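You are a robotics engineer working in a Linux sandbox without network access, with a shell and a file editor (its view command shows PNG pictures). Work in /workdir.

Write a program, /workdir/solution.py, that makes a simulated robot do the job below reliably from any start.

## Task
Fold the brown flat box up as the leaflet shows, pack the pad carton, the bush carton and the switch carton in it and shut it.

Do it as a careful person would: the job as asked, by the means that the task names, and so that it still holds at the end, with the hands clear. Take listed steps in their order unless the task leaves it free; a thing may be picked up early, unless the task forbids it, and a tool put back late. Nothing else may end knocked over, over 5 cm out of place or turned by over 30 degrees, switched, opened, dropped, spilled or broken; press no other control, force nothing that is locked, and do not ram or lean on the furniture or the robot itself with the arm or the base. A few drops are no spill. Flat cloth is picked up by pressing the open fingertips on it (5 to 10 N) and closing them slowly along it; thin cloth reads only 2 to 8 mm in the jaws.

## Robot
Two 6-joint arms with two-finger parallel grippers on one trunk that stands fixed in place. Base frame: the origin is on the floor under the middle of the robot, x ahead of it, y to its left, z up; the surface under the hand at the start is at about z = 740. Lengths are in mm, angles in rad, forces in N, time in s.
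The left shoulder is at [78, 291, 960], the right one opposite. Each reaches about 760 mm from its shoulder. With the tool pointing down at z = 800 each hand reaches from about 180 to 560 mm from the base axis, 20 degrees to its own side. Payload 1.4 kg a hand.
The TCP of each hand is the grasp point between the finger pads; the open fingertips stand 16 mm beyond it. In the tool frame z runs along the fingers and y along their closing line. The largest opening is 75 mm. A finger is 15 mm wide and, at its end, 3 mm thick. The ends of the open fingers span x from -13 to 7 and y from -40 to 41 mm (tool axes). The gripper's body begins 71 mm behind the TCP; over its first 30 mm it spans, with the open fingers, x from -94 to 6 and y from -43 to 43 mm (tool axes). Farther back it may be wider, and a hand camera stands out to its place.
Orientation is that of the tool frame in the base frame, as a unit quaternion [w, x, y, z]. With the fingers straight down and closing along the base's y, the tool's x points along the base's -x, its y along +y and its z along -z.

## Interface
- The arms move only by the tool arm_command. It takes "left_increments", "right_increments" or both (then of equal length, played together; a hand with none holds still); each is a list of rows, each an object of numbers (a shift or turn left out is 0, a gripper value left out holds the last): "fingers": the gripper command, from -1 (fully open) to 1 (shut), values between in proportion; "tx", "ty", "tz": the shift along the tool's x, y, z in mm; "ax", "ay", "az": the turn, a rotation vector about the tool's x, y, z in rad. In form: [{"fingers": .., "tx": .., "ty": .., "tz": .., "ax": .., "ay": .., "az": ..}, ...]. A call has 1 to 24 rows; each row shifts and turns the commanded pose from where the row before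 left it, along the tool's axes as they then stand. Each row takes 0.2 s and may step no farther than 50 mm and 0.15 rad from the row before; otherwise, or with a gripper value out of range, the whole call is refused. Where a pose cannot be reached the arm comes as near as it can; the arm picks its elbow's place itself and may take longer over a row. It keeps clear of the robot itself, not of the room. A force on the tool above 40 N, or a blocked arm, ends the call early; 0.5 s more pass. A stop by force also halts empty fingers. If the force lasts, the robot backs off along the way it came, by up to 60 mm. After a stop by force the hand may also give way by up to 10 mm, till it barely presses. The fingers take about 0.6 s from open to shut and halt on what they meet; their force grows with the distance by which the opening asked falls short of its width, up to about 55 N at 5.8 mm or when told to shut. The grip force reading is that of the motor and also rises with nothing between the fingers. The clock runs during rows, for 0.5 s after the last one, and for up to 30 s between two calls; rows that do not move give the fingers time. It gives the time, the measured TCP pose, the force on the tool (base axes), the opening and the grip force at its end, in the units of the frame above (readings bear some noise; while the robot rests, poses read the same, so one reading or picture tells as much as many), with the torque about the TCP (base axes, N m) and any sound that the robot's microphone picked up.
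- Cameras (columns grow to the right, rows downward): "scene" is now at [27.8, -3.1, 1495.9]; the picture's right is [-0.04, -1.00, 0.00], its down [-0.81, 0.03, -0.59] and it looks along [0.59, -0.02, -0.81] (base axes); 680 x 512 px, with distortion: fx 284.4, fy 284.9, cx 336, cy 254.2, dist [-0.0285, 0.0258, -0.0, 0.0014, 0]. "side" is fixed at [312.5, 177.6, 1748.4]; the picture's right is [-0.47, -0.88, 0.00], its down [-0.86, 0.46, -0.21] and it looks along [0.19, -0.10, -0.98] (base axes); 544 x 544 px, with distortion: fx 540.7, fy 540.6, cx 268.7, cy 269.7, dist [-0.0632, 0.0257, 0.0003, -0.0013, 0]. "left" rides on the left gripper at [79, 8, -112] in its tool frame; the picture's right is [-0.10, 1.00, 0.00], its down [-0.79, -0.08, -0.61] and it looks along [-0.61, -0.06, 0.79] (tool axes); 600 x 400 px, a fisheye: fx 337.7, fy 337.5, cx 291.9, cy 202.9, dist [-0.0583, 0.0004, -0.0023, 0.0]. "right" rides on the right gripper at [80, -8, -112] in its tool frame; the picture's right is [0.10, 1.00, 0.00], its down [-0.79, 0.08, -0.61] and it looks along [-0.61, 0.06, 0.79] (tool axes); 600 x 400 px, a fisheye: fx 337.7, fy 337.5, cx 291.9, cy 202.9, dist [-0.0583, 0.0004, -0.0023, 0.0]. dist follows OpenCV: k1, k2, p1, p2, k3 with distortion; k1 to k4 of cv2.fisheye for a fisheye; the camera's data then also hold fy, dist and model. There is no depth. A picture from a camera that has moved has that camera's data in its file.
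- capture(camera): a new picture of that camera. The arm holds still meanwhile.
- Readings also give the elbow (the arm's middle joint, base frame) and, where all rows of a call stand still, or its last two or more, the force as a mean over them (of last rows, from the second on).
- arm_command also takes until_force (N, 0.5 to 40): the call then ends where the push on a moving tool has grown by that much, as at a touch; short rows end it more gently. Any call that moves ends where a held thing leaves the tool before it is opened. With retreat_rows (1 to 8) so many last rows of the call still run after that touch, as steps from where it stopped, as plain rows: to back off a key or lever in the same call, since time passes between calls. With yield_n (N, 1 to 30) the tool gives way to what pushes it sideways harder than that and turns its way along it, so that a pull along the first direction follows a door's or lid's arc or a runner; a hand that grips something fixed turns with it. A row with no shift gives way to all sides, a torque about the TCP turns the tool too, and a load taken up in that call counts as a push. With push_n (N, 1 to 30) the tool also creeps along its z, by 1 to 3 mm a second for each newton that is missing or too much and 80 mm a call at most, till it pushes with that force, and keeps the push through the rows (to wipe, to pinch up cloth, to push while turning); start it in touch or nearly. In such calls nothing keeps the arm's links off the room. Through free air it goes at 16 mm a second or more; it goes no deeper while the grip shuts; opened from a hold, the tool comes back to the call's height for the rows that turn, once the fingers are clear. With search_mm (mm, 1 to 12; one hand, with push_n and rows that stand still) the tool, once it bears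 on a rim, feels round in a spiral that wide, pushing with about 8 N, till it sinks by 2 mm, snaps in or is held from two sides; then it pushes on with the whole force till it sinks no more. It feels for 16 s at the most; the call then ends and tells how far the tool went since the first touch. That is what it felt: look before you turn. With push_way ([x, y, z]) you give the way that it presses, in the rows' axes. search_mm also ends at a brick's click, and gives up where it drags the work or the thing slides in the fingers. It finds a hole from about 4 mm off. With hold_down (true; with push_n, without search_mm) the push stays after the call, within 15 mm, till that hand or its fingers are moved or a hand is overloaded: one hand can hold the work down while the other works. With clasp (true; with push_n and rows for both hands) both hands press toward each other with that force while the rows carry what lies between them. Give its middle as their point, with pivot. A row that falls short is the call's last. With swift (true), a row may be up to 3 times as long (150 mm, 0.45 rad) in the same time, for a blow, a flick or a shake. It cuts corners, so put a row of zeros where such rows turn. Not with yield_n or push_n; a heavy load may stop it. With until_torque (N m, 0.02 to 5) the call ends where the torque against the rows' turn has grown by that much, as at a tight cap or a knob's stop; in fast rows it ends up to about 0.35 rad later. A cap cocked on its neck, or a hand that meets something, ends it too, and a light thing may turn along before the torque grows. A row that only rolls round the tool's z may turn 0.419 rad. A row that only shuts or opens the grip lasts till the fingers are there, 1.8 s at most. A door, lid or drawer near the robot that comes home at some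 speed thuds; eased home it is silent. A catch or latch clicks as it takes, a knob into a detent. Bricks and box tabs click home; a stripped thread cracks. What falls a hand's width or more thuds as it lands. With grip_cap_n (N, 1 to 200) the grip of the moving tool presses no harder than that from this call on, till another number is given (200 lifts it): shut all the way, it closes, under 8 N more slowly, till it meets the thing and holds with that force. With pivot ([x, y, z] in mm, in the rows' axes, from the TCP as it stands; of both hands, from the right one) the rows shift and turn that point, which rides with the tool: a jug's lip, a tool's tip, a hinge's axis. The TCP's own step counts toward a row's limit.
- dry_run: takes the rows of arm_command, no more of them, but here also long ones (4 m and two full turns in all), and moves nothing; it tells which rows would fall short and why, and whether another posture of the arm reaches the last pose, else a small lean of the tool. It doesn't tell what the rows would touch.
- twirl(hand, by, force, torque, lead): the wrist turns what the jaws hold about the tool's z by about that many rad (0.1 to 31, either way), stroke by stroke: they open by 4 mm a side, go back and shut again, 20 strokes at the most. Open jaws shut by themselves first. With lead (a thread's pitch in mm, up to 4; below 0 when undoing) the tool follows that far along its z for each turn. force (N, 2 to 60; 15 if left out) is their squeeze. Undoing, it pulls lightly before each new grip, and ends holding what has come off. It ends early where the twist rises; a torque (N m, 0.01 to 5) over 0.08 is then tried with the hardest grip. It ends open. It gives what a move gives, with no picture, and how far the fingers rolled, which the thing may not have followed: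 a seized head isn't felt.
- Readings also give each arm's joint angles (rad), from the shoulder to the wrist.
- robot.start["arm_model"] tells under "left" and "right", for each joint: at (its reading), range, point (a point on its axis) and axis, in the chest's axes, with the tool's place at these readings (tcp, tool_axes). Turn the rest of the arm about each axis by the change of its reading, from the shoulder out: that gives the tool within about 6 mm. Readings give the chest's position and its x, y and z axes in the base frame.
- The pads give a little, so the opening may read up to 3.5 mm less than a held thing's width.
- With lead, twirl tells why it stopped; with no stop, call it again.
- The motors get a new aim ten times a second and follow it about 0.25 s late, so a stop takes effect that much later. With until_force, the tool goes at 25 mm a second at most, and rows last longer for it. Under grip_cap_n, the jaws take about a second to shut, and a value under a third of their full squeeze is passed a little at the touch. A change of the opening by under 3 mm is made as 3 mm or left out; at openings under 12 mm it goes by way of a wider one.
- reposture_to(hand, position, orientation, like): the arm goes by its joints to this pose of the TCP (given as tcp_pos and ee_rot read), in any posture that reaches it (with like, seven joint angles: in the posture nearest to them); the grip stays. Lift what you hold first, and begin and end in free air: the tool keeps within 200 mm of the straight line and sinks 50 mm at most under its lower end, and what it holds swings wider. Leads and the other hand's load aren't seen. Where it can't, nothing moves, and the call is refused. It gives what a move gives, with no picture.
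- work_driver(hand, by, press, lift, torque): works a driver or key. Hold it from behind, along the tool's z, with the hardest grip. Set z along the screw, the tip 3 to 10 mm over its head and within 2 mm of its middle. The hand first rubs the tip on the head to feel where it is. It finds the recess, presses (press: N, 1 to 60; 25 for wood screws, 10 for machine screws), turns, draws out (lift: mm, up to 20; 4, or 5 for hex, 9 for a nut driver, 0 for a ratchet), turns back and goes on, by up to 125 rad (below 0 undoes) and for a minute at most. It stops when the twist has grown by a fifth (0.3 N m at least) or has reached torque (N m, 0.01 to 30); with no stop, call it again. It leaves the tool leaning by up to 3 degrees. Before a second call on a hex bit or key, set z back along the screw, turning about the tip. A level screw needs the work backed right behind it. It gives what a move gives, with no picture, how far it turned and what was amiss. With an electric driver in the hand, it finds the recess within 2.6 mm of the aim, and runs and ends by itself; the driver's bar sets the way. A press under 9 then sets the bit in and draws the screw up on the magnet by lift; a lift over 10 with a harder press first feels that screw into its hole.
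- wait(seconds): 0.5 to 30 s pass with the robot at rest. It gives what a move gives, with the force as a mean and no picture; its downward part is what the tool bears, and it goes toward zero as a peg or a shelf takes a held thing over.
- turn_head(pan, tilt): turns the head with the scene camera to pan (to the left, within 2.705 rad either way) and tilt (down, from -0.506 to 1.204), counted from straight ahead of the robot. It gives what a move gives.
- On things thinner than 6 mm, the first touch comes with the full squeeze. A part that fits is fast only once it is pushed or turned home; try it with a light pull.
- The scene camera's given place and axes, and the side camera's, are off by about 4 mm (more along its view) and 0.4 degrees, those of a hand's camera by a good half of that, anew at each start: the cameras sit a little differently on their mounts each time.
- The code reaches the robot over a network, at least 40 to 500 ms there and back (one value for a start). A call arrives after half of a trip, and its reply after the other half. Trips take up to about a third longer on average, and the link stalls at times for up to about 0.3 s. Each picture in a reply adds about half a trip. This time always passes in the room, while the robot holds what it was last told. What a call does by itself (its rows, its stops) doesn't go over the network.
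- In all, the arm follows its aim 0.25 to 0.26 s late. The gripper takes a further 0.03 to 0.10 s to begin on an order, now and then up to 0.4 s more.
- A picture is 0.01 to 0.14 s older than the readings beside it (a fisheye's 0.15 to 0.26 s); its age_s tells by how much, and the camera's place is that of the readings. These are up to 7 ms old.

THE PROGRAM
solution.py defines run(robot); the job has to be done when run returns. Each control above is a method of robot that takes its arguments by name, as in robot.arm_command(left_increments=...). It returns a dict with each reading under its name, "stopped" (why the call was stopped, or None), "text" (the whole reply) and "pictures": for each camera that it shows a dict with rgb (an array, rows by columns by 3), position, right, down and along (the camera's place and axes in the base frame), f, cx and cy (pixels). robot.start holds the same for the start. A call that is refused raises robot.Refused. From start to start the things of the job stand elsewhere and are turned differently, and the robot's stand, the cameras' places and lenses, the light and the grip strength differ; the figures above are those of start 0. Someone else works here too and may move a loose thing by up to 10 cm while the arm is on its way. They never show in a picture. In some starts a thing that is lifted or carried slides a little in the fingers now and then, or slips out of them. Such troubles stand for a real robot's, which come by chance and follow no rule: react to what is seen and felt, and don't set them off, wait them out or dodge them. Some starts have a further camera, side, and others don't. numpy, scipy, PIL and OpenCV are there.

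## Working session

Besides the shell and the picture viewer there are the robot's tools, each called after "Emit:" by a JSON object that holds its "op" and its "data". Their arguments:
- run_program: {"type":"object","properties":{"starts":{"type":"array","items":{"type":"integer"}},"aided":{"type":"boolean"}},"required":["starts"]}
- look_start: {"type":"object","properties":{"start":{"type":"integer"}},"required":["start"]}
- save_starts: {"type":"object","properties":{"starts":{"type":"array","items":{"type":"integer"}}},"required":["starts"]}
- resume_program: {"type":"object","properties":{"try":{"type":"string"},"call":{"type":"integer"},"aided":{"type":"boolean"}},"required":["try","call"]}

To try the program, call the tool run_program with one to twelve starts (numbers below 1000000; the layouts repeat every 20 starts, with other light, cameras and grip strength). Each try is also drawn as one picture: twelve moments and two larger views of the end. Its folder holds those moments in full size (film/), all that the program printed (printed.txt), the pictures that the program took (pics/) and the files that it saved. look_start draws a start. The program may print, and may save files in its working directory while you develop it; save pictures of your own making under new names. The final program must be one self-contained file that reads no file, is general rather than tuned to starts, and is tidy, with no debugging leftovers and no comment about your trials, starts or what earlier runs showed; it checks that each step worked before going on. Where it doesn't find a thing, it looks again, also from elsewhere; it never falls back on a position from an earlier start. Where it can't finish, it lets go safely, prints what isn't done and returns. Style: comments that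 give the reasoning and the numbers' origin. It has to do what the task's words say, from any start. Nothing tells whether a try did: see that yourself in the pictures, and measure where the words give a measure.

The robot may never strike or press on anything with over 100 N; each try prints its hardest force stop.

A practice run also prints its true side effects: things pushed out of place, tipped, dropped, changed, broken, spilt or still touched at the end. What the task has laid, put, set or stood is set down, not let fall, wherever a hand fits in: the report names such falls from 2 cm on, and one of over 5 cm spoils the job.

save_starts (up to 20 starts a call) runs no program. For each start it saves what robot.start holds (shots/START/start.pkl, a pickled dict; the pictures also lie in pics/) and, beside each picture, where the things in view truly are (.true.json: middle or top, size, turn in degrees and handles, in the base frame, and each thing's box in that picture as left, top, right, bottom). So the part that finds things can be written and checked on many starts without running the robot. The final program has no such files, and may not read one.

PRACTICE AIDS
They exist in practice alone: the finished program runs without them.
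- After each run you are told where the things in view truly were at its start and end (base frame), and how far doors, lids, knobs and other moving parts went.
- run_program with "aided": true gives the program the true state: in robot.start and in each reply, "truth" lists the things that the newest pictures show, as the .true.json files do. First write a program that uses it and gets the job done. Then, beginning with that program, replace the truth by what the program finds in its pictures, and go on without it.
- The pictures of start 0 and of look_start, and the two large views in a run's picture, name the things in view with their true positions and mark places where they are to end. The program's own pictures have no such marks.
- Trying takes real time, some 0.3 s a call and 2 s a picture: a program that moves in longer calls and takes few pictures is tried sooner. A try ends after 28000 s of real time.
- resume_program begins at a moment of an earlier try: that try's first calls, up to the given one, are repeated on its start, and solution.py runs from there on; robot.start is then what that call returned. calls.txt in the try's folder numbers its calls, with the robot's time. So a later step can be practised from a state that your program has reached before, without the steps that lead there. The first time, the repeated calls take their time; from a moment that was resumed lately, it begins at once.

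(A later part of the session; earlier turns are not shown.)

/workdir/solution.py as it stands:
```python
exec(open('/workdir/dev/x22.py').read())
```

```bash
cd /workdir && cat dev/h.py dev/s1.py dev/chk.sh dev/last.sh; cat dev/o.py
```

```text
# dev harness: logging, truth, checkpoints
import glob, pickle, json, sys, time, os
for _f in sorted(glob.glob('/workdir/src/*.py')): exec(compile(open(_f).read(),_f,'exec'))
np.set_printoptions(suppress=True,precision=1,linewidth=200)
_log=open('log.txt','w')
def LOG(*a): print(*a,file=_log,flush=True)
SHORT={'front wall':'front','wall top':'top','inner wall':'inner','back wall':'back','lid':'lid','lid flap':'flap','right side':('side',1),'left side':('side',-1),'right lid wing':('wing',1),'left lid wing':('wing',-1),
 'right back ear':('ear',1,1),'right front ear':('ear',1,-1),'left back ear':('ear',-1,1),'left front ear':('ear',-1,-1)}
def nm(k): return k if isinstance(k,str) else k[0][0]+''.join('+-'[s<0] for s in k[1:])
class Spy:
    def __init__(s,r): s.r=r; s.start=r.start; s.Refused=r.Refused; s.n=0; s.last=r.start; s.T={}; s.told={}; s.note(r.start)
    def note(s,rep):
        s.last=rep
        for t in rep.get('truth',[]): s.T[t['name']]=t
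        s.fresh={t['name'] for t in rep.get('truth',[])}
    def __getattr__(s,k):
        f=getattr(s.r,k)
        def g(**kw):
            s.n+=1; rep=f(**kw)
            if k!='dry_run':
                s.note(rep)
                for l in rep['text'].split('\n'):
                    if any(w in l for w in('sound','short','stopped','reach','click','hear','thud')) and 'held thing' not in l: LOG('   !',s.n,l[:70 if 'held thing' in l else 200])
            return rep
        return g
    def angles(s): return {k:s.T['brown flat box '+n].get('now',0) for n,k in SHORT.items() if 'brown flat box '+n in s.fresh}
    def box(s):
        t=s.T.get('brown flat box'); return None if t is None else vec(*t['centre'][:2],t['yaw'])
    def say(s):
        t=s.T.get('brown flat box',{}); b='box %s %s t%s '%([int(v) for v in t['centre']],t['yaw'],t['tilt']) if t else ''; b,s.lb=(b if b!=vars(s).get('lb') else ''),b
        return ('#%d '%s.n)+b+' '.join('%s=%.0f'%(nm(k),v) for k,v in s.angles().items() if abs(v-s.told.get(k,0))>1.5 and not s.told.update({k:v}))
def plain(o): return {k:v for k,v in vars(o).items() if not isinstance(v,(Belief,Arm,Spy,Cell)) and k not in('arms','robot','step') and not callable(v)}
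def checkpoint(c,name):
    d=dict(n=c.robot.n,cell=plain(c),refs={k:v.name for k,v in vars(c).items() if isinstance(v,Arm)},belief=plain(c.belief),left=plain(c.left),right=plain(c.right))
    pickle.dump(d,open(name+'.pkl','wb')); LOG('CHECKPOINT',name,'call',c.robot.n,'t',c.robot.last.get('t'))
def restore(robot,path,cls=None):
    d=pickle.load(open('/workdir/runs/'+path+'.pkl','rb')); c=object.__new__(cls or Cell); vars(c).update(d['cell']); c.robot=robot; robot.n=d['n']
    c.belief=Belief(); vars(c.belief).update(d['belief'])
    for h in('left','right'):
        a=object.__new__(Arm); vars(a).update(d[h]); a.belief=c.belief; setattr(c,h,a)
    c.arms=(c.left,c.right)
    for k,v in d['refs'].items(): setattr(c,k,getattr(c,v))
    return c
def overlay(pic,shape):
    im=pic.rgb.copy()
    for u in silhouette(shape,pic)[2]:
        if np.abs(u).max()<2000: cv2.circle(im,(int(round(u[0])),int(round(u[1]))),1,(255,0,0),-1)
    return im
def save(name,im): cv2.imwrite(name+'.png',im[...,::-1])
def guarded(fn,c):
    import traceback
    try: fn(c)
    except (Exception,SystemExit): LOG(traceback.format_exc()[-400:])
DOWN=hand_axes(-UP,vec(-1,0,0))
def W(c,x,y,z=0):
    sh=c.belief.shape(); return sh.origin+sh.axes@vec(x,y,z)
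def hold(c,a,at,axes,force=16):
    c.go(a,Step(at-axes[:,2]*110,axes,opening=0,speed=230),Step(at+UP*12,axes))
    c.go(a,Step(at,axes,speed=30),Step(at,axes,force=-UP*force,speed=60))
    return at,axes
def side_try(c,a,hold_at,sx,y,lean,pitch,cam,H,D,opening=50,stepwise=False,angles=(10,20,30,40)):
    h=c.other(a); sh=c.belief.shape(); out=sh.axes[:,0]*sx; hinge=W(c,101.5*sx,y,1.5); R=50.9
    along=-UP*np.cos(lean*DEG)-out*np.sin(lean*DEG); axes=hand_axes(along,vec(0,cam,0)-out*(out@vec(0,cam,0)))@rot(vec(0,pitch*DEG,0))
    pt=vec(-4*np.sign(pitch),np.sign(axes[:,1]@out)*opening/2,15)
    P=lambda r,t:hinge+r*(out*np.cos(t*DEG)+UP*np.sin(t*DEG))
    e=P(R,0)-UP*1.5
    c.go(a,Step(e+out*10+UP*90,axes,pt,opening,speed=230),Step(e+out*10+UP*12,axes,pt))
    c.look(a)
    def both(*sts):
        c.move({a:sts,h:[Step(*hold_at,force=-UP*16-.4*(s.force*vec(1,1,0)),speed=200) for s in sts]})
        LOG('  tip',(a.where(pt)-hinge)@np.array([out,np.cross(UP,out),UP]).T,'want',(sts[-1].at-hinge)@np.array([out,np.cross(UP,out),UP]).T,'F',a.felt@np.array([out,np.cross(UP,out),UP]).T,c.robot.say())
    both(Step(e+out*8,axes,pt,force=-UP*3,speed=30))
    both(Step(e,axes,pt,force=-UP*D-out*(H+D*.5),speed=20))
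    sts=[]
    for t in angles:
        T=.33*DEG*min(t,.365*t+10.8)/.051; radial=out*np.cos(t*DEG)+UP*np.sin(t*DEG); tang=-out*np.sin(t*DEG)+UP*np.cos(t*DEG)
        sts.append(Step(P(R,t)-UP*1.5,axes,pt,force=-radial*H*(1-t/100)+tang*T,speed=200))
    if stepwise:
        for s in sts: both(s)
    else: both(*sts)
    return axes,pt,P,out,both
def press_axes(a,at,roll=0):
    r=np.linalg.norm((at-a.foot)[:2]); return easy_axes(a,at,np.clip((r-430)/4.3,0,30),roll)
def drag(c,goal,spots,force=9):
    start=c.belief.mean[:3].copy(); change=goal-start; change[2]=wrap(change[2])
    def at(a,s): p=start+change*s; return vec(p[0],p[1],TABLE+CARD)+rot(UP*p[2])@vec(*spots[a],0)
    st=lambda a,s,h=0,**k:Step(at(a,s)+UP*h,press_axes(a,at(a,s),30),**k)
    c.move({a:[st(a,0,120,opening=0,speed=230),st(a,0,12)] for a in spots})
    n=int(max(np.linalg.norm(at(a,1)-at(a,0)) for a in spots)/12)+1
    P={}
    for a in spots:
        P[a]=[st(a,0,speed=30),st(a,0,force=-UP*force,speed=60)]
        for i in range(1,n+1): P[a].append(st(a,i/n,force=force*(.72*unit(at(a,i/n)-at(a,(i-1)/n))-UP),speed=70))
        P[a]+=[st(a,1,force=-UP*force),st(a,1,0,speed=60),st(a,1,15,speed=60),st(a,1,130)]
    c.move(P); c.belief.mean[:3]=start+change; c.belief.shaken(10,3)
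def park(c,*arms): c.move({a:[Step(vec(300,420*a.side,950),DOWN,speed=230)] for a in arms or c.arms})
class Fold:
    # a crease seen from its end: place(r, angle), with the stiffness of the crease
    def __init__(s,c,x,y,out,k):
        s.c,s.xy,s.o,s.k=c,(x,y),vec(*out,0),k; s.refresh()
    def refresh(s):
        s.hinge=W(s.c,*s.xy,1.5); s.out=s.c.belief.shape().axes@s.o; s.M=np.array([s.out,np.cross(UP,s.out),UP]).T
    def rad(s,t): return s.out*np.cos(t*DEG)+UP*np.sin(t*DEG)
    def tan(s,t): return s.rad(t+90)
    def at(s,r,t): return s.hinge+r*s.rad(t)-1.5*s.tan(t)
    def T(s,t): return s.k*DEG*min(t,.365*t+10.8)*1000
    def axes(s,lean,cam,pitch=0):
        return hand_axes(-UP*np.cos(lean*DEG)-s.out*np.sin(lean*DEG),cam-s.out*(s.out@cam))@rot(vec(0,pitch*DEG,0))
    def pad(s,axes,opening,x=0): return vec(x,np.sign(axes[:,1]@s.out)*opening/2,15)
    def say(s,a,pt,*w): LOG('  ',*w,(a.where(pt)-s.hinge)@s.M,'F',a.felt@s.M,s.c.robot.say())
def approach(c,a,f,axes,pt,op,R,D,H,gap=6):
    e=f.at(R,0); c.go(a,Step(e+f.out*gap+UP*70,axes,pt,op,speed=230),Step(e+f.out*gap+UP*12,axes,pt))
    c.belief.shaken(3,1); c.look(a); f.refresh(); e=f.at(R,0)
    c.go(a,Step(e+f.out*gap-UP,axes,pt,force=-UP*4,speed=25)); dz=(a.where(pt)-e)[2]; f.hinge=f.hinge+UP*dz; e=f.at(R,0); f.say(a,pt,'touch dz %.1f'%dz)
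    c.go(a,Step(e+f.out*gap,axes,pt,force=-UP*D-f.out*2,speed=25),Step(e,axes,pt,force=-UP*D-f.out*(H+D*.4),speed=20)); f.say(a,pt,'in')
def unhold(c,a,ha): c.go(a,Step(*ha,speed=60),Step(ha[0]+UP*15,ha[1],speed=60),Step(ha[0]-ha[1][:,2]*110,ha[1]))
def eased(a,at,axes,pt=TIP,margin=.15):
    # tilt the hand away from its foot until the pose is well in reach
    away=unit((at-a.foot)*(1,1,0))
    for t in range(0,60,4):
        ax=rot(np.cross(away,UP)*t*DEG)@axes; e=a.error(a.goal_joints)
        if a.solve(at-ax@pt-e[:3],rot(-e[3:])@ax)[1]>margin: return ax
    return axes
def hold(c,a,at,axes,force=16):
    up=at-axes[:,2]*90
    c.go(a,Step(up,eased(a,up,axes),opening=0,speed=230),Step(at+UP*12,axes))
    c.go(a,Step(at,axes,speed=30),Step(at,axes,force=-UP*force,speed=60))
    return at,axes
def unhold(c,a,ha):
    up=ha[0]-ha[1][:,2]*90; c.go(a,Step(*ha,speed=60),Step(ha[0]+UP*15,ha[1],speed=60),Step(up,eased(a,up,ha[1])))
def lowest_corner(axes,op):
    P=np.array([(x,s*(op/2+t),16) for x in(-5,7) for t in(0,2.5) for s in(1,-1)]); return P[(P@axes[2]).argmin()]
def touch(c,a,at,axes,pt,op):
    c.go(a,Step(at+UP*4,axes,pt,speed=40),Step(at-UP*2,axes,pt,force=-UP*2,speed=20))
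    low=lowest_corner(axes,op); z=a.where(low)[2]-TABLE; lag=(a.where(pt)-at)[2]+2
    J=a.errors(a.joints); J=(J[:3]-skew(a.pose()[1]@low)@J[3:])[2:]
    if 'Off' not in globals(): c.belief.measure(ARMS[a.name],J,J@c.belief.mean[ARMS[a.name]]-z-.05*a.felt[2],.4)
    LOG('   touch z %.1f lag %.1f F %s -> %.1f'%(z,lag,a.felt,a.where(low)[2]-TABLE))
def approach(c,a,f,axes,pt,op,R,D,H,gap=6):
    dz=((pt-lowest_corner(axes,op))@axes[2])*UP
    e=f.at(R,0); c.go(a,Step(e+f.out*gap+UP*70,axes,pt,op,speed=230),Step(e+f.out*gap+UP*12,axes,pt))
    c.belief.shaken(3,1); c.look(a); f.refresh(); e=f.at(R,0)+dz
    touch(c,a,e+f.out*gap,axes,pt,op)
    c.go(a,Step(e+f.out*gap+UP*4,axes,pt,speed=30),Step(e+f.out*3,axes,pt,force=-UP*D,speed=20),Step(e,axes,pt,force=-UP*D-f.out*(H+D*.8),speed=20)); f.say(a,pt,'in')
def hover(c,a,at,axes):
    up=at-axes[:,2]*90; c.go(a,Step(up,eased(a,up,axes),opening=0,speed=230),Step(at+UP*8,axes))
def press(c,a,at,axes,force): c.go(a,Step(at,axes,speed=30),Step(at,axes,force=-UP*force,speed=60)); return at,axes
def meet(c,a,f,axes,pt,op,R,gap=6,nudge=3):
    dz=((pt-lowest_corner(axes,op))@axes[2])*UP
    e=f.at(R,0); c.go(a,Step(e+f.out*gap+UP*70,axes,pt,op,speed=230),Step(e+f.out*gap+UP*12,axes,pt))
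    c.belief.shaken(3,1); c.look(a); f.refresh(); e=f.at(R,0)+dz
    touch(c,a,e+f.out*gap,axes,pt,op)
    c.go(a,Step(e+f.out*gap+UP*4,axes,pt,speed=30),Step(e+f.out*gap+UP*1,axes,pt,speed=20),Step(e-f.out*nudge+UP*.7,axes,pt,speed=25)); f.say(a,pt,'nudged')
    c.go(a,Step(e-f.out*nudge,axes,pt,force=-UP*2,speed=25)); f.say(a,pt,'down')
    shift=(a.where(pt)-e)*(1,1,0); c.belief.mean[:2]+=(f.out*(shift@f.out))[:2]; f.hinge=f.hinge+shift+dz
def drag(c,goal,spots,force=9):
    start=c.belief.mean[:3].copy(); change=goal-start; change[2]=wrap(change[2])
    def at(a,s): p=start+change*s; return vec(p[0],p[1],TABLE+CARD)+rot(UP*p[2])@vec(*spots[a],0)
    st=lambda a,s,h=0,o=ZERO,**k:Step(at(a,s)+UP*h+o,press_axes(a,at(a,s),30),**k)
    c.move({a:[st(a,0,100,opening=0,speed=230),st(a,0,12),st(a,0,speed=30),st(a,0,force=-UP*force,speed=60)] for a in spots})
    off={a:(a.where()-at(a,0))*(1,1,0) for a in spots}
    n=int(max(np.linalg.norm(at(a,1)-at(a,0)) for a in spots)/12)+1
    pull={a:.35*force*unit(at(a,1)-at(a,1-1/n)+1e-6) for a in spots}
    c.move({a:[st(a,i/n,o=off[a],force=.35*force*unit(at(a,i/n)-at(a,(i-1)/n)+1e-6)-UP*force,speed=70) for i in range(1,n+1)] for a in spots})
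    for k in range(4):
        err={a:(at(a,1)+off[a]-a.where())*(1,1,0) for a in spots}; LOG('   drag',*err.values())
        if max(map(np.linalg.norm,err.values()))<4: break
        for a in spots: pull[a]=pull[a]+err[a]/8
        c.move({a:[st(a,1,o=off[a],force=pull[a]-UP*force,speed=20)] for a in spots})
    o={a:off[a]-err[a] for a in spots}
    c.move({a:[st(a,1,o=o[a],force=-UP*force),st(a,1,o=o[a],speed=60),st(a,1,15,o=o[a],speed=60),st(a,1,130)] for a in spots}); c.belief.mean[:3]=start+change; c.belief.shaken(10,3)
# usage: chk.sh xN [extra python] -- offline check from the checkpoint FROM named in dev/xN.py; prints only tight spots
python3 -c "
exec(open('/workdir/dev/o.py').read()); exec(open('/workdir/dev/$1.py').read())
Off.picture=lambda *a:0; FakeRobot.box=lambda s:0
c=offline_from(FROM); body(c); $2" 2>&1 | grep -E "(plate|cmd|hands|table|box):(-|[0-9]([., ]|$)|1[0-2]([., ]|$))|lim:(-|0.0)|UNRE|^T|Error|File|xmax:-5[5-9]|xmax:-6|^>|grip at" | cut -c1-130 | head -${N:-14}
echo "exec(open('/workdir/dev/$1.py').read())" > /workdir/solution.py
d=$(ls -d /workdir/runs/* | tail -1); echo $d; cut -c1-${W:-170} $d/log.txt
# offline: runs skills with an ideal robot and reports clearances
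import os; os.makedirs('/tmp/o',exist_ok=True); os.chdir('/tmp/o')
exec(open('/workdir/dev/h.py').read())
V=vec; rv=rot; D2R=DEG
exec(open('/workdir/dev/geo.py').read())
from PIL import Image
import builtins
def LOG(*a): builtins.print(*a)
class KK:
    def __init__(s,a): s.a=a
    def chain(s,q):
        p,R,pts,J=s.a.chain(q); return p,R,pts,J[3:].T
def parts(a,q,op): p,R=a.chain(q)[:2]; return hand_parts(p,R,op,KK(a),q)
HULLS={n:Hull([(x,y,z) for x,y in PANELS[n][3] for z in(-1.5,1.5)],nm(n)) for n in NAMES}
def boxp(sh): return [(HULLS[n],t,R) for n,(t,R) in sh.frames.items()]
class FakeRobot:
    n=0; last={}
    def say(s): return ''
    def angles(s): return {}
class Off:
    verbose=True; frames=[]; leaf=560
    def move(s,paths,**o):
        worst={}
        def note(k,g):
            if k not in worst or g[0]<worst[k][0]: worst[k]=g
        for steps in zip(*paths.values()):
            for a,st in zip(paths,steps):
                try: a.plan(st)
                except Trouble as e: LOG('   UNREACHABLE',e); raise
                if st.opening is not None: a.opening=st.opening
                a.joints=a.goal_joints+FLEX*a.lead; a.reading=a.chain(a.joints)[:2]
                q=a.commanded_joints; note('lim',(round(min((q-a.limits[:,0]).min(),(a.limits[:,1]-q).min()),2),a.name[0]))
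                note('lead',(-round(np.linalg.norm(a.command[0]-a.reading[0])),a.name[0]))
            P={a:parts(a,a.goal_joints,a.opening) for a in s.arms}; Q={a:parts(a,a.commanded_joints,a.opening) for a in s.arms}
            note('hands',gap(P[s.left],P[s.right],60)); note('cmd',(round(bgap(rballs(s.left,s.left.commanded_joints),rballs(s.right,s.right.commanded_joints))),))
            for a in paths:
                note('plate',min(gap(Q[a],PLATE),gap(P[a],PLATE))); z=lowest([h for h in P[a] if h[0].name[:3]!='tip']); note('table',(round(z[0]-740),z[1]))
                note('box',gap([h for h in P[a] if h[0].name[:3]!='tip'],boxp(s.belief.shape()),30))
                note('xmax',(-round(max(((h.v@R.T+p)@vec(1,0,-.25)).max()+185 for h,p,R in P[a])),))
        Off.frames.append([(P[s.left],(90,90,200)),(P[s.right],(90,170,90)),(boxp(s.belief.shape()),(200,160,110)),(PLATE,(80,80,80))])
        if s.verbose: LOG('  ',len(Off.frames)-1,sys._getframe(1).f_code.co_name if sys._getframe(1).f_code.co_name!='go' else sys._getframe(2).f_code.co_name,' '.join(k+':'+','.join(str(x) for x in v if x!='') for k,v in worst.items() if not (k in('hands','cmd') and v[0]>=60 or k=='plate' and v[0]>=40 or k=='box' and v[0]>=30 or k=='table' and v[0]>20 or k=='lim' and v[0]>.3 or k=='lead' and v[0]>-40 or k=='xmax' and v[0]>-520)))
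    def look(s,arm=None,**k): return None,(100,100)
    def pause(s,*a,**k): pass
def offline(box,cls=None,mirror=False):
    cls=cls or Cell; r=FakeRobot(); r.start=pickle.load(open('/workdir/shots/13/start.pkl','rb'))
    c=type('O',(Off,cls),{})(r); c.belief.mean[:3]=box[0],box[1],box[2]*DEG
    for a in c.arms:
        a.joints=a.solve(vec(300,420*a.side,935),hand_axes(-UP,vec(-1,0,0)))[0]; a.reading=a.chain(a.joints)[:2]; a.restart()
    return c
def show(ids,eyes=((0,0,1),(0.01,1,.1)),at=(370,30,790),scale=.9):
    ims=[[render(Off.frames[i],vec(*at)+1000*vec(*e),vec(*at),(440,400),scale) for i in ids] for e in eyes]
    Image.fromarray(np.vstack([np.hstack(r) for r in ims])).save('/workdir/pics/m.png')
def balls(a,q,op):
    p,R,pts,J=a.chain(q); ax=J[3:].T
    B=[(x,y,-68,27) for x in(-75,-45,-14) for y in(-22,22)]+[(x,s*(op/2+10),z,r) for s in(1,-1) for x,z,r in((-3,-5,10),(-12,-28,18),(-8,-55,17),(-45,-50,17),(-82,-60,16))]+[(-44,0,z,34) for z in(-105,-140,-170)]+[(81,y,-116,26) for y in(-8,8)]+[(35,0,-107,14)]
    B=np.array(B,float); w=pts[4]-ax[4]*((pts[4]-pts[3])@ax[4])
    A=[(*w,36),(*(w+unit(pts[4]-w)*35),36)]+[(*(pts[3]+(pts[2]-pts[3])*k),42) for k in(0,.2,.4,.6,.8,1)]
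    return np.vstack([np.c_[B[:,:3]@R.T+p,B[:,3]],A])
def rballs(a,q):
    p,R,pts,J=a.chain(q); B=np.array([(-45,0,-190,53),(-42,0,-140,42),(-42,0,-86,38),(-25,0,-45,38),(0,0,-10,30),(86,0,-112,14)],float)
    return np.vstack([np.c_[B[:,:3]@R.T+p,B[:,3]],[(*pts[4],52),(*pts[3],66)]+[(*(pts[3]+(pts[2]-pts[3])*k),45) for k in(.25,.5,.75)]])
def bgap(A,B): return (np.linalg.norm(A[:,None,:3]-B[None,:,:3],axis=2)-A[:,None,3]-B[None,:,3]).min()
def pgap(A): return (np.linalg.norm(np.maximum(np.c_[A[:,0]-162,np.maximum(A[:,2]-862,805-A[:,2])],0),axis=1)-A[:,3]).min()
def record(c,a,fn):
    # runs fn, gives the worker's true and commanded balls
    out=[]; plan=a.plan
    def spy(st):
        r=plan(st); op=a.opening if st.opening is None else st.opening; out.append((balls(a,a.goal_joints,op),rballs(a,a.commanded_joints))); return r
    a.plan=spy; v=Off.verbose; Off.verbose=False
    try: fn()
    finally: del a.plan; Off.verbose=v
    return np.vstack([o[0] for o in out]),np.vstack([o[1] for o in out])
def best_hold(c,h,rec,spots,force=16,tilts=(0,5,10,15,20),rolls=range(-110,111,15),n=4):
    res=[]
    for x,y in spots:
        at=W(c,x,y,3); best=[]
        for t in tilts:
            for r in rolls:
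                ax=easy_axes(h,at,t,r); q,m=h.solve(at-ax@TIP,ax)
                if m<.1: continue
                F=-UP*force; ql=q+h.chain(q)[3].T@(np.r_[F,np.cross(ax@TIP,F)]/1000)/STIFFNESS
                if min((ql-h.limits[:,0]).min(),(h.limits[:,1]-ql).min())<.05: continue
                A,B=balls(h,q,0),balls(h,ql,0); g=(bgap(A,rec[0]),bgap(rballs(h,ql),rec[1]),pgap(B))
                best.append((round(min(g)),t,r,[round(v) for v in g]))
        if best: res.append(((x,y),sorted(best)[::-1][:2]))
    for r in res: LOG(r)
def offline_from(path,cls=None):
    cls=cls or Cell; c=restore(FakeRobot(),path,type('O',(Off,cls),{}))
    for a in c.arms: a.joints=a.goal_joints
    return c
LINK,SPH=pickle.load(open('/workdir/dev/spheres.pkl','rb'))
def rballs(a,q):
    p,Rr,pts,J=a.chain(q); ax=J[3:].T
    F=[(o,hand_axes(z,x)) for o,z,x in((pts[1],ax[1],pts[2]-pts[1]),(pts[3],ax[3],pts[2]-pts[3]),(pts[3],ax[3],ax[4]),(pts[4],ax[4],ax[5]))]+[(p,Rr)]
    return np.array([(*(F[k][0]+F[k][1]@s[:3]),s[3]) for k,s in zip(LINK,SPH)])
def stance(a,yaw,pitch):
    return hand_axes(-UP,rot(UP*yaw*DEG)@vec(1,0,0))@rot(vec(0,pitch*DEG,0))
def best_stance(c,h,rec,spots,force=16,pitches=(-25,-15,0,15,25),yaws=range(0,360,15),op=70):
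    for x,y in spots:
        at=W(c,x,y,3); best=[]
        for t in pitches:
            for r in yaws:
                ax=stance(h,r,t); q,m=h.solve(at-ax@TIP,ax)
                if m<.1: continue
                F=-UP*force; ql=q+h.chain(q)[3].T@(np.r_[F,np.cross(ax@TIP,F)]/1000)/STIFFNESS
                if min((ql-h.limits[:,0]).min(),(h.limits[:,1]-ql).min())<.05: continue
                A,B=balls(h,q,op),balls(h,ql,op); g=(bgap(A,rec[0]),bgap(rballs(h,ql),rec[1]),pgap(B))
                best.append((round(min(g)),r,t,[round(v) for v in g]))
        if best: LOG((x,y),sorted(best)[::-1][:3])
```

```bash
cd /workdir && wc dev/s2.py && cat dev/s2.py | head -c 29000
```

```text
  280   770 16799 dev/s2.py
if 'Off' not in globals(): exec(open('/workdir/dev/h.py').read())
exec(open('/workdir/dev/s1.py').read())
ON='Off' not in globals()
def sync(c,*ks):
    for k in ks:
        if k in c.robot.angles(): c.belief.expect(k,c.robot.angles()[k],2)
def bel(c): return 'belief %s '%np.r_[c.belief.mean[:2],c.belief.mean[2]/DEG]+' '.join('%s=%.0f'%(nm(k),c.belief.angle(k)) for k in CREASES if abs(c.belief.angle(k))>2)
def stance(a,yaw,pitch):
    return hand_axes(-UP,rot(UP*yaw*DEG)@vec(1,0,0))@rot(vec(0,pitch*DEG,0))
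def hover(c,a,at,axes,op=0,pt=TIP):
    up=at-axes[:,2]*90; c.go(a,Step(up,eased(a,up,axes,pt),pt,opening=op,speed=230),Step(at+UP*8,axes,pt))
def press(c,a,at,axes,force,pt=TIP): c.go(a,Step(at,axes,pt,speed=30),Step(at,axes,pt,force=-UP*force,speed=60)); return at,axes
def low_pt(axes,op,side):
    x=7 if axes[2,0]<0 else -5
    return vec(x,side*op/2,16)
def sweep(c,a,f,axes,pt,ts,where,force,extra=0.,tol=3,log=True):
    # follows an arc; what the tip lags is made up by more force along the arc
    for t in ts:
        for k in range(4):
            c.go(a,Step(where(t),axes,pt,force=force(t)+extra*f.tan(t),speed=120))
            err=where(t)-a.where(pt); lag=err@f.tan(t)
            if log: LOG('   t',t,'x %.1f lag %.1f rad %.1f side %.1f'%(extra,lag,-err@f.rad(t),err@f.M[:,1]),c.robot.say())
            extra+=.8*lag/a.give(f.tan(t),pt)
            if lag<(tol if t==ts[-1] else 2.5*tol): break
    return extra
def stand(c,R,x,y,yaw,pitch,op=50):
    at=W(c,x,y,3); hx=stance(R,yaw,pitch); hp=low_pt(hx,0,0); hover(c,R,at,hx,op,hp); return at,hx,hp
def bear(c,R,h,force=17,side=ZERO):
    c.go(R,Step(*h,speed=30),Step(*h,force=-UP*force+side,speed=60))
def leave(c,R,h):
    at,hx,hp=h; up=at-hx[:,2]*90; c.go(R,Step(*h,speed=60),Step(at+UP*15,hx,hp,speed=60),Step(up,eased(R,up,hx,hp),hp))
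def overfold(c,L,f,axes,pt,top,r=30):
    x=sweep(c,L,f,axes,pt,[t for t in (85,105,122,135) if t<top-6]+[top],lambda t:f.at(r,t),lambda t:f.T(t)/r*f.tan(t)-f.rad(t),-.5,tol=2)
    rest=.635*(top-17)
    c.go(L,*[Step(f.at(r+1,t),axes,pt,force=f.T(top)/r*f.tan(t)*max(0,t-rest-5)/(top-rest),speed=100) for t in np.linspace(top-15,rest-15,5)])
def ear(c,a,sx,sy,top=157,pitch=-30,quiet=True,lean=12,log=True):
    key=('ear',sx,sy); sh=c.belief.shape(); u=sh.axes[:,1]*sy; w=-sh.axes[:,0]*sx
    w,v=w*np.cos(lean*DEG)+UP*np.sin(lean*DEG),UP*np.cos(lean*DEG)-w*np.sin(lean*DEG); h=W(c,101.5*sx,68*sy,1.5)+v*41
    axes=hand_axes(-v,u)@rot(vec(0,pitch*DEG,0)); s=np.sign(axes[:,1]@w)
    def S(A,B,op,F=(0,0),z=0,**k): return Step(h+A*u+B*w+UP*z,axes,vec(-22,s*op/2,-6),op,force=F[0]*u+F[1]*w,**k)
    def go(n,*sts):
        c.go(a,*sts)
        if log and (n=='pinch' or not quiet): d=a.where(sts[-1].point)-h; LOG('  ',n,vec(d@u,d@w,d@v),'op %.1f'%a.opening,'F',vec(a.felt@u,a.felt@w,a.felt@v),c.robot.say())
    o,R=sh.frames[key]; b0=min((o+R@vec(x*sx,y*sy,-1.5)-h)@w for x,y in((150,110),(110,127)))-14
    top_=S(45,b0,6,z=55,speed=230); top_.axes=eased(a,top_.at,axes,top_.point)
    go('down',top_,S(45,b0,6,z=2,speed=100))
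    go('in',S(44,10,6,(0,.8),speed=80),S(33,30,30,(-.8,.8),speed=80),S(18,42,54,(-1.2,.5),speed=100))
    go('round',S(0,46,56,(-1.3,0),speed=100),S(-30,43,54,(-1.4,-.5),speed=100),S(-56,42,47,(-.7,0),speed=100))
    op=3+59*np.sin(top*DEG)
    go('pinch',S(-56,op-2,op,speed=40),S(-56,op-2,op))
    top_=S(-52,67,75,z=55,speed=230); top_.axes=eased(a,top_.at,axes,top_.point)
    go('back',S(-56,47,50,speed=40),S(-52,67,75,speed=40),S(-52,67,75),S(-52,67,75,z=20,speed=100),top_)
def flick(c,L,f,axes,op,r,H,ts,holder,rest,log=True):
    pt=low_pt(axes,op,np.sign(axes[:,1]@f.out))
    if abs(axes[2,0])<.05: pt[0]=1
    dz=((pt-lowest_corner(axes,op))@axes[2])*UP; e=f.at(r,0)+f.out*6; up=e+UP*70
    c.go(L,Step(up,eased(L,up,axes,pt),pt,op,speed=230),Step(e+UP*12,axes,pt)); c.belief.shaken(3,1); c.look(L); f.refresh(); e=f.at(r,0)+dz
    touch(c,L,e+f.out*5,axes,pt,op); holder()
    c.go(L,Step(e,axes,pt,force=-f.out*min(H+1,5)-UP*3,speed=20),Step(e-UP*2,axes,pt,force=-f.out*min(H,4)-UP*5,speed=20),Step(e,axes,pt,force=-f.out*H-UP*2,speed=20)); f.say(L,pt,'H')
    top=ts[-1]; sweep(c,L,f,axes,pt,ts,lambda t:f.at(r,t),lambda t:-f.rad(t)*H+f.tan(t)*f.T(t)/r,1.,log=log)
    c.go(L,*[Step(f.at(r,t),axes,pt,force=-f.rad(t)*h+f.tan(t)*f.T(top)/r*(t-rest)/(top-rest),speed=200) for t,h in (((top+rest)/2,H*.7),(rest,H*.3))],Step(f.at(r+8,rest),axes,pt,speed=60)); f.say(L,pt,'down')
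    return pt
def roll(c,L,f,cam,log=True):
    def S(u,z,lean,op,Fu=0,Fz=0,speed=100):
        axes=f.axes(lean,cam); return Step(f.hinge+u*f.out+z*UP,axes,vec(0,-np.sign(axes[:,1]@f.out)*op/2,15),op,Fu*f.out+Fz*UP,speed)
    def go(*sts,**k):
        c.go(L,*sts,**k); e=L.where(sts[-1].point)-sts[-1].at
        if log: LOG('  ',((sts[-1].at-f.hinge)@f.M)[::2],'err',e@f.M,'op %.1f'%L.opening,'F',L.felt@f.M,c.robot.say())
    go(S(100,65,10,40),S(125,50,36,4,speed=150),S(122,6.5,36,4))
    go(S(94,7,36,4,speed=60),S(64,18,36,4,-1,1.5))
    go(S(38,29,36,4,-2,2.5))
    go(S(20,40,36,4,-3,1.5),S(2,43,36,4,-3.7,0))
    go(S(0,58,36,4,-3,0),S(-14,68,36,20,-2,-.5))
    go(S(-32,66,30,42,-1.5,-2.5))
    go(S(-37,55,24,44,0,-4))
    go(S(-35,40,14,39,0,-4.5))
    go(S(-25,27,6,28,0,-3))
    go(S(-15,22,0,17,0,-2))
    go(S(-8.8,21,0,10,0,-1))
    st=S(-8.8,21,0,10,0,-1); st.opening=0; go(st,st,st,grip_cap_n=25)
    st=S(-18.6,21,0,30); go(st,st)
    go(S(-18.6,90,0,30))
def comply(a,pt):
    _,axes,_,J=a.chain(a.joints); J=J[:3]-skew(axes@pt)@J[3:]; return (J/STIFFNESS)@J.T/1000
class Track:
    def __init__(s,c,a,f,log=True): s.c,s.a,s.f,s.log=c,a,f,log; s.x=ZERO
    def __call__(s,*sts,tol=5,n=2,**k):
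        c,a,f=s.c,s.a,s.f
        for i in range(n):
            c.go(a,*[Step(t.at,t.axes,t.point,t.opening,(ZERO if t.force is None else t.force)+s.x,t.speed) for t in sts],**k); sts=sts[-1:]; t=sts[0]
            err=t.at-a.where(t.point)
            if s.log: LOG('  ',((t.at-f.hinge)@f.M)[::2].round(),'lag',err@f.M,'x',(s.x@f.M)[::2],'op %.1f'%a.opening,'F',(a.felt@f.M)[::2].round(),c.robot.say())
            s.x=s.x+.7*np.linalg.solve(comply(a,t.point)+np.eye(3),err)
            if np.linalg.norm(err)<tol: break
def roll(c,L,f,cam,t0,log=True):
    def S(u,z,lean,op,Fu=0,Fz=0,speed=100):
        axes=f.axes(lean,cam); return Step(f.hinge+u*f.out+z*UP,axes,vec(0,-np.sign(axes[:,1]@f.out)*op/2,15),op,Fu*f.out+Fz*UP,speed)
    def E(t,d,F,gap=0):
        # the edge on the back of the shut fingers, d above their end
        return S(106*np.cos(t*DEG)-d*np.sin(20*DEG)+8+gap,106*np.sin(t*DEG)-d*np.cos(20*DEG),20,4,-F*np.sin(t*DEG),F*np.cos(t*DEG))
    c.go(L,S(112,80,10,40),E(t0+20,22,0,30),E(t0,22,0,10))
    go=Track(c,L,f,log)
    go(E(t0,22,0),E(35,22,.8),E(50,22,1.3))
    go(E(65,22,1.5),E(80,22,1.6),S(0,84,20,4,-2))
    go(S(-10,84,20,44,-4,-1))
    go(S(-20,75,20,44,-3,-2.5))
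    go(S(-24,63,20,40,-1,-5)); go.x=ZERO
    go(S(-23,52,20,34,0,-8),tol=3,n=3); go.x=ZERO
    go(S(-20,61,20,32,0,-3),tol=3); go.x=ZERO
    go(S(-22,52,20,33,0,-7),tol=3)
    go(S(-27,44,16,34,0,-7))
    go(S(-27,34,10,32,0,-5))
    go.x=ZERO
    go(S(-22,26,4,25,0,-4),n=1); go.x=ZERO
    go(S(-15,21,0,17,0,-3),n=1); go.x=ZERO
    st=S(-8.8,18,0,10,0,-1); st.opening=0; go(st,st,st,grip_cap_n=200,n=1); go.x=ZERO
    st=S(-18.6,21,0,30); go(st,st,n=1); go.x=ZERO
    go(S(-18.6,90,0,30),n=1)
def raise_side(c,L,f,axes,pt,t0,top):
    d=min(12,f.at(51,t0)[2]-TABLE-1.5)
    where=lambda t:f.at(51,t)+axes[:,2]*np.interp(t,(25,70),(d,14))
    def force(t):
        eps=25-max(0,t-30)*.4
        return max(f.T(t),80)/51/np.sin((t+eps)*DEG)*f.rad(180-eps)
    c.go(L,Step(where(t0)+f.out*7,axes,pt,speed=40),Step(where(t0),axes,pt,force=force(t0),speed=40)); f.say(L,pt,'on')
    sweep(c,L,f,axes,pt,(30,45,60),where,force,.5,log=False)
    f.k=.17; overfold(c,L,f,axes,pt,top); c.go(L,Step(f.at(35,70)+f.out*5+UP*50,axes,pt))
def side(c,sx,top=154):
    L,R=c.arms; key=('side',sx)
    h=stand(c,R,-40*sx,47,110 if sx<0 else 95,16)
    f=Fold(c,101.5*sx,-28,(sx,0),.24); axes=f.axes(6,vec(0,1,0),-30)
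    pt=flick(c,L,f,axes,50,50.9,6,(8,18,28,36),lambda:bear(c,R,h,17,f.out*1.5),11,log=False)
    if ON and c.robot.angles()[key]<6: raise SystemExit
    raise_side(c,L,f,axes,pt,11,top); leave(c,R,h)
    c.belief.expect(key,85,12); c.belief.shaken(6,1.5)
    for sy in(1,-1): c.belief.expect(('ear',sx,sy),-8,8)
    LOG(c.look(L)[1],c.look(R)[1],bel(c),c.robot.say())
def roll2(c,L,f,cam,log=True):
    def S(u,z,lean,op,Fu=0,Fz=0,speed=100):
        axes=f.axes(lean,cam); return Step(f.hinge+u*f.out+z*UP,axes,vec(0,-np.sign(axes[:,1]@f.out)*op/2,15),op,Fu*f.out+Fz*UP,speed)
    c.go(L,S(45,130,10,54,speed=230),S(30,85,20,54))
    go=Track(c,L,f,log)
    go(S(10,70,20,54),S(-8,64,20,54,-.7,-1),S(-23,55,20,52,0,-2))
    go(S(-33,47,18,42,0,-3))
    go(S(-31,35,12,34,0,-3))
    go(S(-23,25,5,25,0,-2.5)); go.x=ZERO
    go(S(-15,21,0,17,0,-2),n=1); go.x=ZERO
    st=S(-8.8,20,0,10,0,-1); st.opening=0; go(st,st,st,n=1,grip_cap_n=200); go.x=ZERO
    st=S(-18.6,21,0,30); go(st,st,n=1); go.x=ZERO
    go(S(-18.6,90,0,30),n=1)
def polar(f,p):
    u,_,z=(p-f.hinge)@f.M; r=np.hypot(u,z); return r,(np.arctan2(z,u)+np.arcsin(1.5/r))/DEG%360
def overfold(c,L,f,axes,pt,top,r=33,hold=0,log=True,start=85):
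    x=ZERO; t=start
    for k in range(14):
        T=100+10*max(0,t-136); F=f.tan(t)*(T/r+x[1])+f.rad(t)*x[0]+f.M[:,1]*x[2]
        c.go(L,Step(f.at(r,t),axes,pt,force=F,speed=100))
        B=np.array([f.rad(t),f.tan(t),f.M[:,1]]); err=B@(f.at(r,t)-L.where(pt)); rr,tt=polar(f,L.where(pt))
        if log: LOG('   t %.0f is %.0f r %.0f'%(t,tt,rr),'x',x,'err',err,c.robot.say())
        x=x+.7*np.linalg.solve(B@comply(L,pt)@B.T+np.eye(3),err)*(.7,1 if t<136 else 2,.5)
        if tt>top-1.5: break
        t=min(top+1,tt+(20 if tt<120 else 8))
    if hold: c.pause(hold); LOG('   held',c.robot.say())
    rest=.635*(top-17)
    c.go(L,*[Step(f.at(r+1,t),axes,pt,force=100/r*f.tan(t)*max(0,t-rest-5)/(top-rest),speed=100) for t in np.linspace(top-15,rest-15,5)])
def servo(c,L,f,axes,pt,t,at,force,x,gain=(.7,.7,.5),log=True):
    B=np.array([f.rad(t),f.tan(t),f.M[:,1]])
    c.go(L,Step(at,axes,pt,force=force+x@B,speed=120)); err=B@(at-L.where(pt)); rr,tt=polar(f,L.where(pt))
    if log: LOG('   t %.0f is %.0f r %.0f'%(t,(tt+90)%360-90,rr),'x',x,'err',err,'F',(B@L.felt).round(),c.robot.say())
    return x+gain*err/np.diag(B@comply(L,pt)@B.T),err,(tt+90)%360-90
def flick(c,L,f,axes,op,r,H,ts,holder,rest,log=True):
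    pt=low_pt(axes,op,np.sign(axes[:,1]@f.out))
    if abs(axes[2,0])<.05: pt[0]=1
    dz=((pt-lowest_corner(axes,op))@axes[2])*UP; e=f.at(r,0)+f.out*6; up=e+UP*70
    c.go(L,Step(up,eased(L,up,axes,pt),pt,op,speed=230),Step(e+UP*12,axes,pt)); c.belief.shaken(3,1); c.look(L); f.refresh(); e=f.at(r,0)+dz
    touch(c,L,e+f.out*5,axes,pt,op); holder()
    c.go(L,Step(e,axes,pt,force=-f.out*min(H+1,5)-UP*3,speed=20),Step(e-UP*2,axes,pt,force=-f.out*min(H,4)-UP*5,speed=20),Step(e,axes,pt,force=-f.out*H-UP*2,speed=20)); f.say(L,pt,'H')
    top=ts[-1]; x=vec(0,1,0)
    for t in ts:
        for k in range(3):
            x,err,tt=servo(c,L,f,axes,pt,t,f.at(r,t),-f.rad(t)*H+f.tan(t)*f.T(min(t,17 if r<60 else 26))/r,x,(0,.8,.4),log)
            if err[1]<(3 if t==top else 7): break
    c.go(L,*[Step(f.at(r,t),axes,pt,force=-f.rad(t)*h+f.tan(t)*f.T(top)/r*(t-rest)/(top-rest),speed=200) for t,h in (((top+rest)/2,H*.7),(rest,H*.3))],Step(f.at(r+8,rest),axes,pt,speed=60)); f.say(L,pt,'down')
    return pt
def overfold(c,L,f,axes,pt,top,hold=12,log=True):
    x=ZERO; t=80
    for k in range(12):
        r=np.interp(t,(100,135),(31,39)); T=95+11*max(0,t-136)
        x,err,tt=servo(c,L,f,axes,pt,t,f.at(r,t),f.tan(t)*T/r,x,(.5,.7 if t<136 else 1.5,.3),log); x[1]=min(x[1],3.5)
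        if tt>top-1: break
        t=min(top+1,tt+(20 if tt<120 else 8))
    c.pause(hold); LOG('   held',c.robot.say())
    rest=.635*(top-17)
    c.go(L,*[Step(f.at(36,t),axes,pt,force=100/r*f.tan(t)*max(0,t-rest-5)/(top-rest),speed=100) for t in np.linspace(top-15,rest-15,5)])
def side(c,sx,top=148):
    L,R=c.arms; key=('side',sx)
    h=stand(c,R,-40*sx,47,110 if sx<0 else 95,16)
    f=Fold(c,101.5*sx,15 if sx>0 else -25,(sx,0),.33); axes=f.axes(6,vec(0,1,0),-30)
    pt=flick(c,L,f,axes,50,50.9,9 if sx>0 else 7,(10,23,38),lambda:bear(c,R,h,17,f.out*2.5),12,log=sx>0)
    if ON and c.robot.angles()[key]<6: raise SystemExit
    f=Fold(c,101.5*sx,-28,(sx,0),.24); c.go(L,Step(f.at(60,12),axes,pt))
    raise_side(c,L,f,axes,pt,11,top); leave(c,R,h)
    c.belief.expect(key,87,5); c.belief.shaken(6,1.5)
    for sy in(1,-1): c.belief.expect(('ear',sx,sy),-10,10)
    LOG(c.look(L)[1],c.look(R)[1],bel(c),c.robot.say())
def raise_side(c,L,f,axes,pt,t0,top,log=True):
    d=min(12,f.at(51,t0)[2]-TABLE-1.5)
    where=lambda t:f.at(51,t)+axes[:,2]*np.interp(t,(25,70),(d,14))
    def force(t):
        eps=25-max(0,t-30)*.4
        return 90/np.interp(t,(65,80),(51,45))/np.sin((t+eps)*DEG)*f.rad(180-eps)
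    c.go(L,Step(where(t0)+f.out*7,axes,pt,speed=40),Step(where(t0),axes,pt,force=force(t0),speed=40))
    x=vec(0,.5,0)
    for t in(30,48,66,84): x,err,tt=servo(c,L,f,axes,pt,t,where(t),force(t),x,(0,.6,0),log)
    r=np.clip(polar(f,L.where(pt))[0],30,38)
    for t in(102,120,137): x,err,tt=servo(c,L,f,axes,pt,t,f.at(r,t),f.tan(t)*95/r,x*(0,1,0),(0,.6,0),log)
    for T in range(220,660,70):
        t=max(t+.7,tt+1); x,err,tt=servo(c,L,f,axes,pt,t,f.at(r,t),f.tan(tt+12)*T/r,ZERO,log=log)
        if tt>top: break
    c.pause(12); LOG('   held',polar(f,L.where(pt)),c.robot.say())
    c.go(L,Step(f.at(r,t),axes,pt,force=f.tan(t)*100/r),*[Step(f.at(r,t),axes,pt,force=100/r*f.tan(t)*max(0,t-90)/60,speed=100) for t in np.linspace(135,72,5)],Step(f.at(35,70)+f.out*5+UP*50,axes,pt))
def reach_margin(a,at,axes,pt=TIP):
    e=a.error(a.goal_joints); return a.solve(at-axes@pt-e[:3],rot(-e[3:])@axes)[1]
def ear(c,a,sx,sy,top=158,lean=1,r=41,log=True):
    key=('ear',sx,sy); sh=c.belief.shape(); u=sh.axes[:,1]*sy; w=-sh.axes[:,0]*sx
    w,v=w*np.cos(lean*DEG)+UP*np.sin(lean*DEG),UP*np.cos(lean*DEG)-w*np.sin(lean*DEG); h=W(c,101.5*sx,68*sy,1.5)+v*30
    d=lambda t:u*np.cos(t*DEG)+w*np.sin(t*DEG)
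    t0=c.belief.angle(key)
    cands=[]; A=lambda t,s,p:hand_axes(-v,s*d(t))@rot(vec(0,p*DEG,0))
    for s in(1,-1):
        for p in(0,-10,10):
            ts=None
            for t in range(top,int(t0)-10,-8):
                if reach_margin(a,h+r*d(t),A(t,s,p))<.14: break
                ts=t
            if ts is not None: cands.append((max(ts,t0,0)+abs(p)*.5,ts,s,p))
    _,ts,s,p=min(cands); ts=max(ts,t0)
    def S(t,op,z=0,ta=None,F=0,**k): return Step(h+r*d(t)+v*z,A(t if ta is None else ta,s,p),TIP,op,F*d(t+90),**k)
    def go(n,*sts,**k):
        c.go(a,*sts,**k)
        if log: e=a.where()-sts[-1].at; LOG('  ',n,vec(e@u,e@w,e@v),'op %.1f'%a.opening,'F',vec(a.felt@u,a.felt@w,a.felt@v),c.robot.say())
    LOG('  ear',key,'from',t0,'grip at',ts,s,p)
    tm=(t0+ts)/2; op=min(75,40+(ts-t0)*.7)
    up=S(tm,op,70,ts,speed=230); up.axes=eased(a,up.at,up.axes)
    go('down',up,S(tm,op,0,ts,speed=80))
    go('at',S(ts,min(op,30),speed=40),S(ts,16),S(ts,16)); go('grip',S(ts,0),S(ts,0),S(ts,0))
    go('half',*[S(t,0,speed=100) for t in np.linspace(ts,90,8)[1:]])
    go('top',*[S(t,0,speed=100) for t in np.linspace(90,top,6)[1:]])
    rest=.585*(top-17)
    up=S(rest,30,70,speed=230); up.axes=eased(a,up.at,up.axes)
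    go('back',*[S(t,0,speed=100) for t in np.linspace(top,rest,6)[1:]],S(rest,30),S(rest,30),S(rest,30,30,speed=100),up)
def roll(c,L,f,cam,t0,log=True):
    def S(u,z,lean,op,Fu=0,Fz=0,speed=100,side=-1):
        axes=f.axes(lean,cam); return Step(f.hinge+u*f.out+z*UP,axes,vec(0,side*np.sign(axes[:,1]@f.out)*op/2,15),op,Fu*f.out+Fz*UP,speed)
    def O(z,lean,op,Fu,Fz): return S(1.5,z,lean,op,Fu,Fz,60,1)
    def E(t,d,F,gap=0):
        return S(106*np.cos(t*DEG)-d*np.sin(20*DEG)+8+gap,106*np.sin(t*DEG)-d*np.cos(20*DEG),20,4,-F*np.sin(t*DEG),F*np.cos(t*DEG))
    c.go(L,S(112,80,10,40),E(t0+20,22,0,30),E(t0,22,0,10))
    T=Track(c,L,f,log)
    def go(*s,**k): T(*s,n=1,**k); T.x=T.x*(0,0,0)
    go(E(t0,22,0),E(35,22,.8),E(50,22,1.3),E(65,22,1.5),E(80,22,1.6),S(0,84,20,4,-2))
    go(S(-10,84,25,44,-3,-1),S(-20,75,30,46,-3,-3))
    go(S(-24,63,35,44,-1,-5))
    go(S(-23,52,35,38,0,-8))
    def C(lean,op,Fu,Fz,d=31):
        st=S(1.5,52.5,lean,op,Fu,Fz,60,1); st.point=st.point-vec(0,0,d); return st
    go(O(24,37,45,-3,-7),O(24,30,42,-3,-6),O(24,23,39,-4,-5))
    go(O(23,12,34,-5,-4))
    go(O(22,0,29,-6,-3))
    go(C(-8,30,-5,-1))
    go(C(-15,32,-4,0))
    go(C(-15,26,-4,0))
    go(C(-15,21,-4,0))
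    go(C(-15,15,-4,0))
    go(C(-8,12,-4,-2))
    go(C(0,9,-4,-4))
    go(C(0,13,-4,-5))
    go(C(0,16,-4,-5))
    st=S(10,21,0,30,side=1); go(st,st)
    go(S(10,90,0,30,side=1))
```

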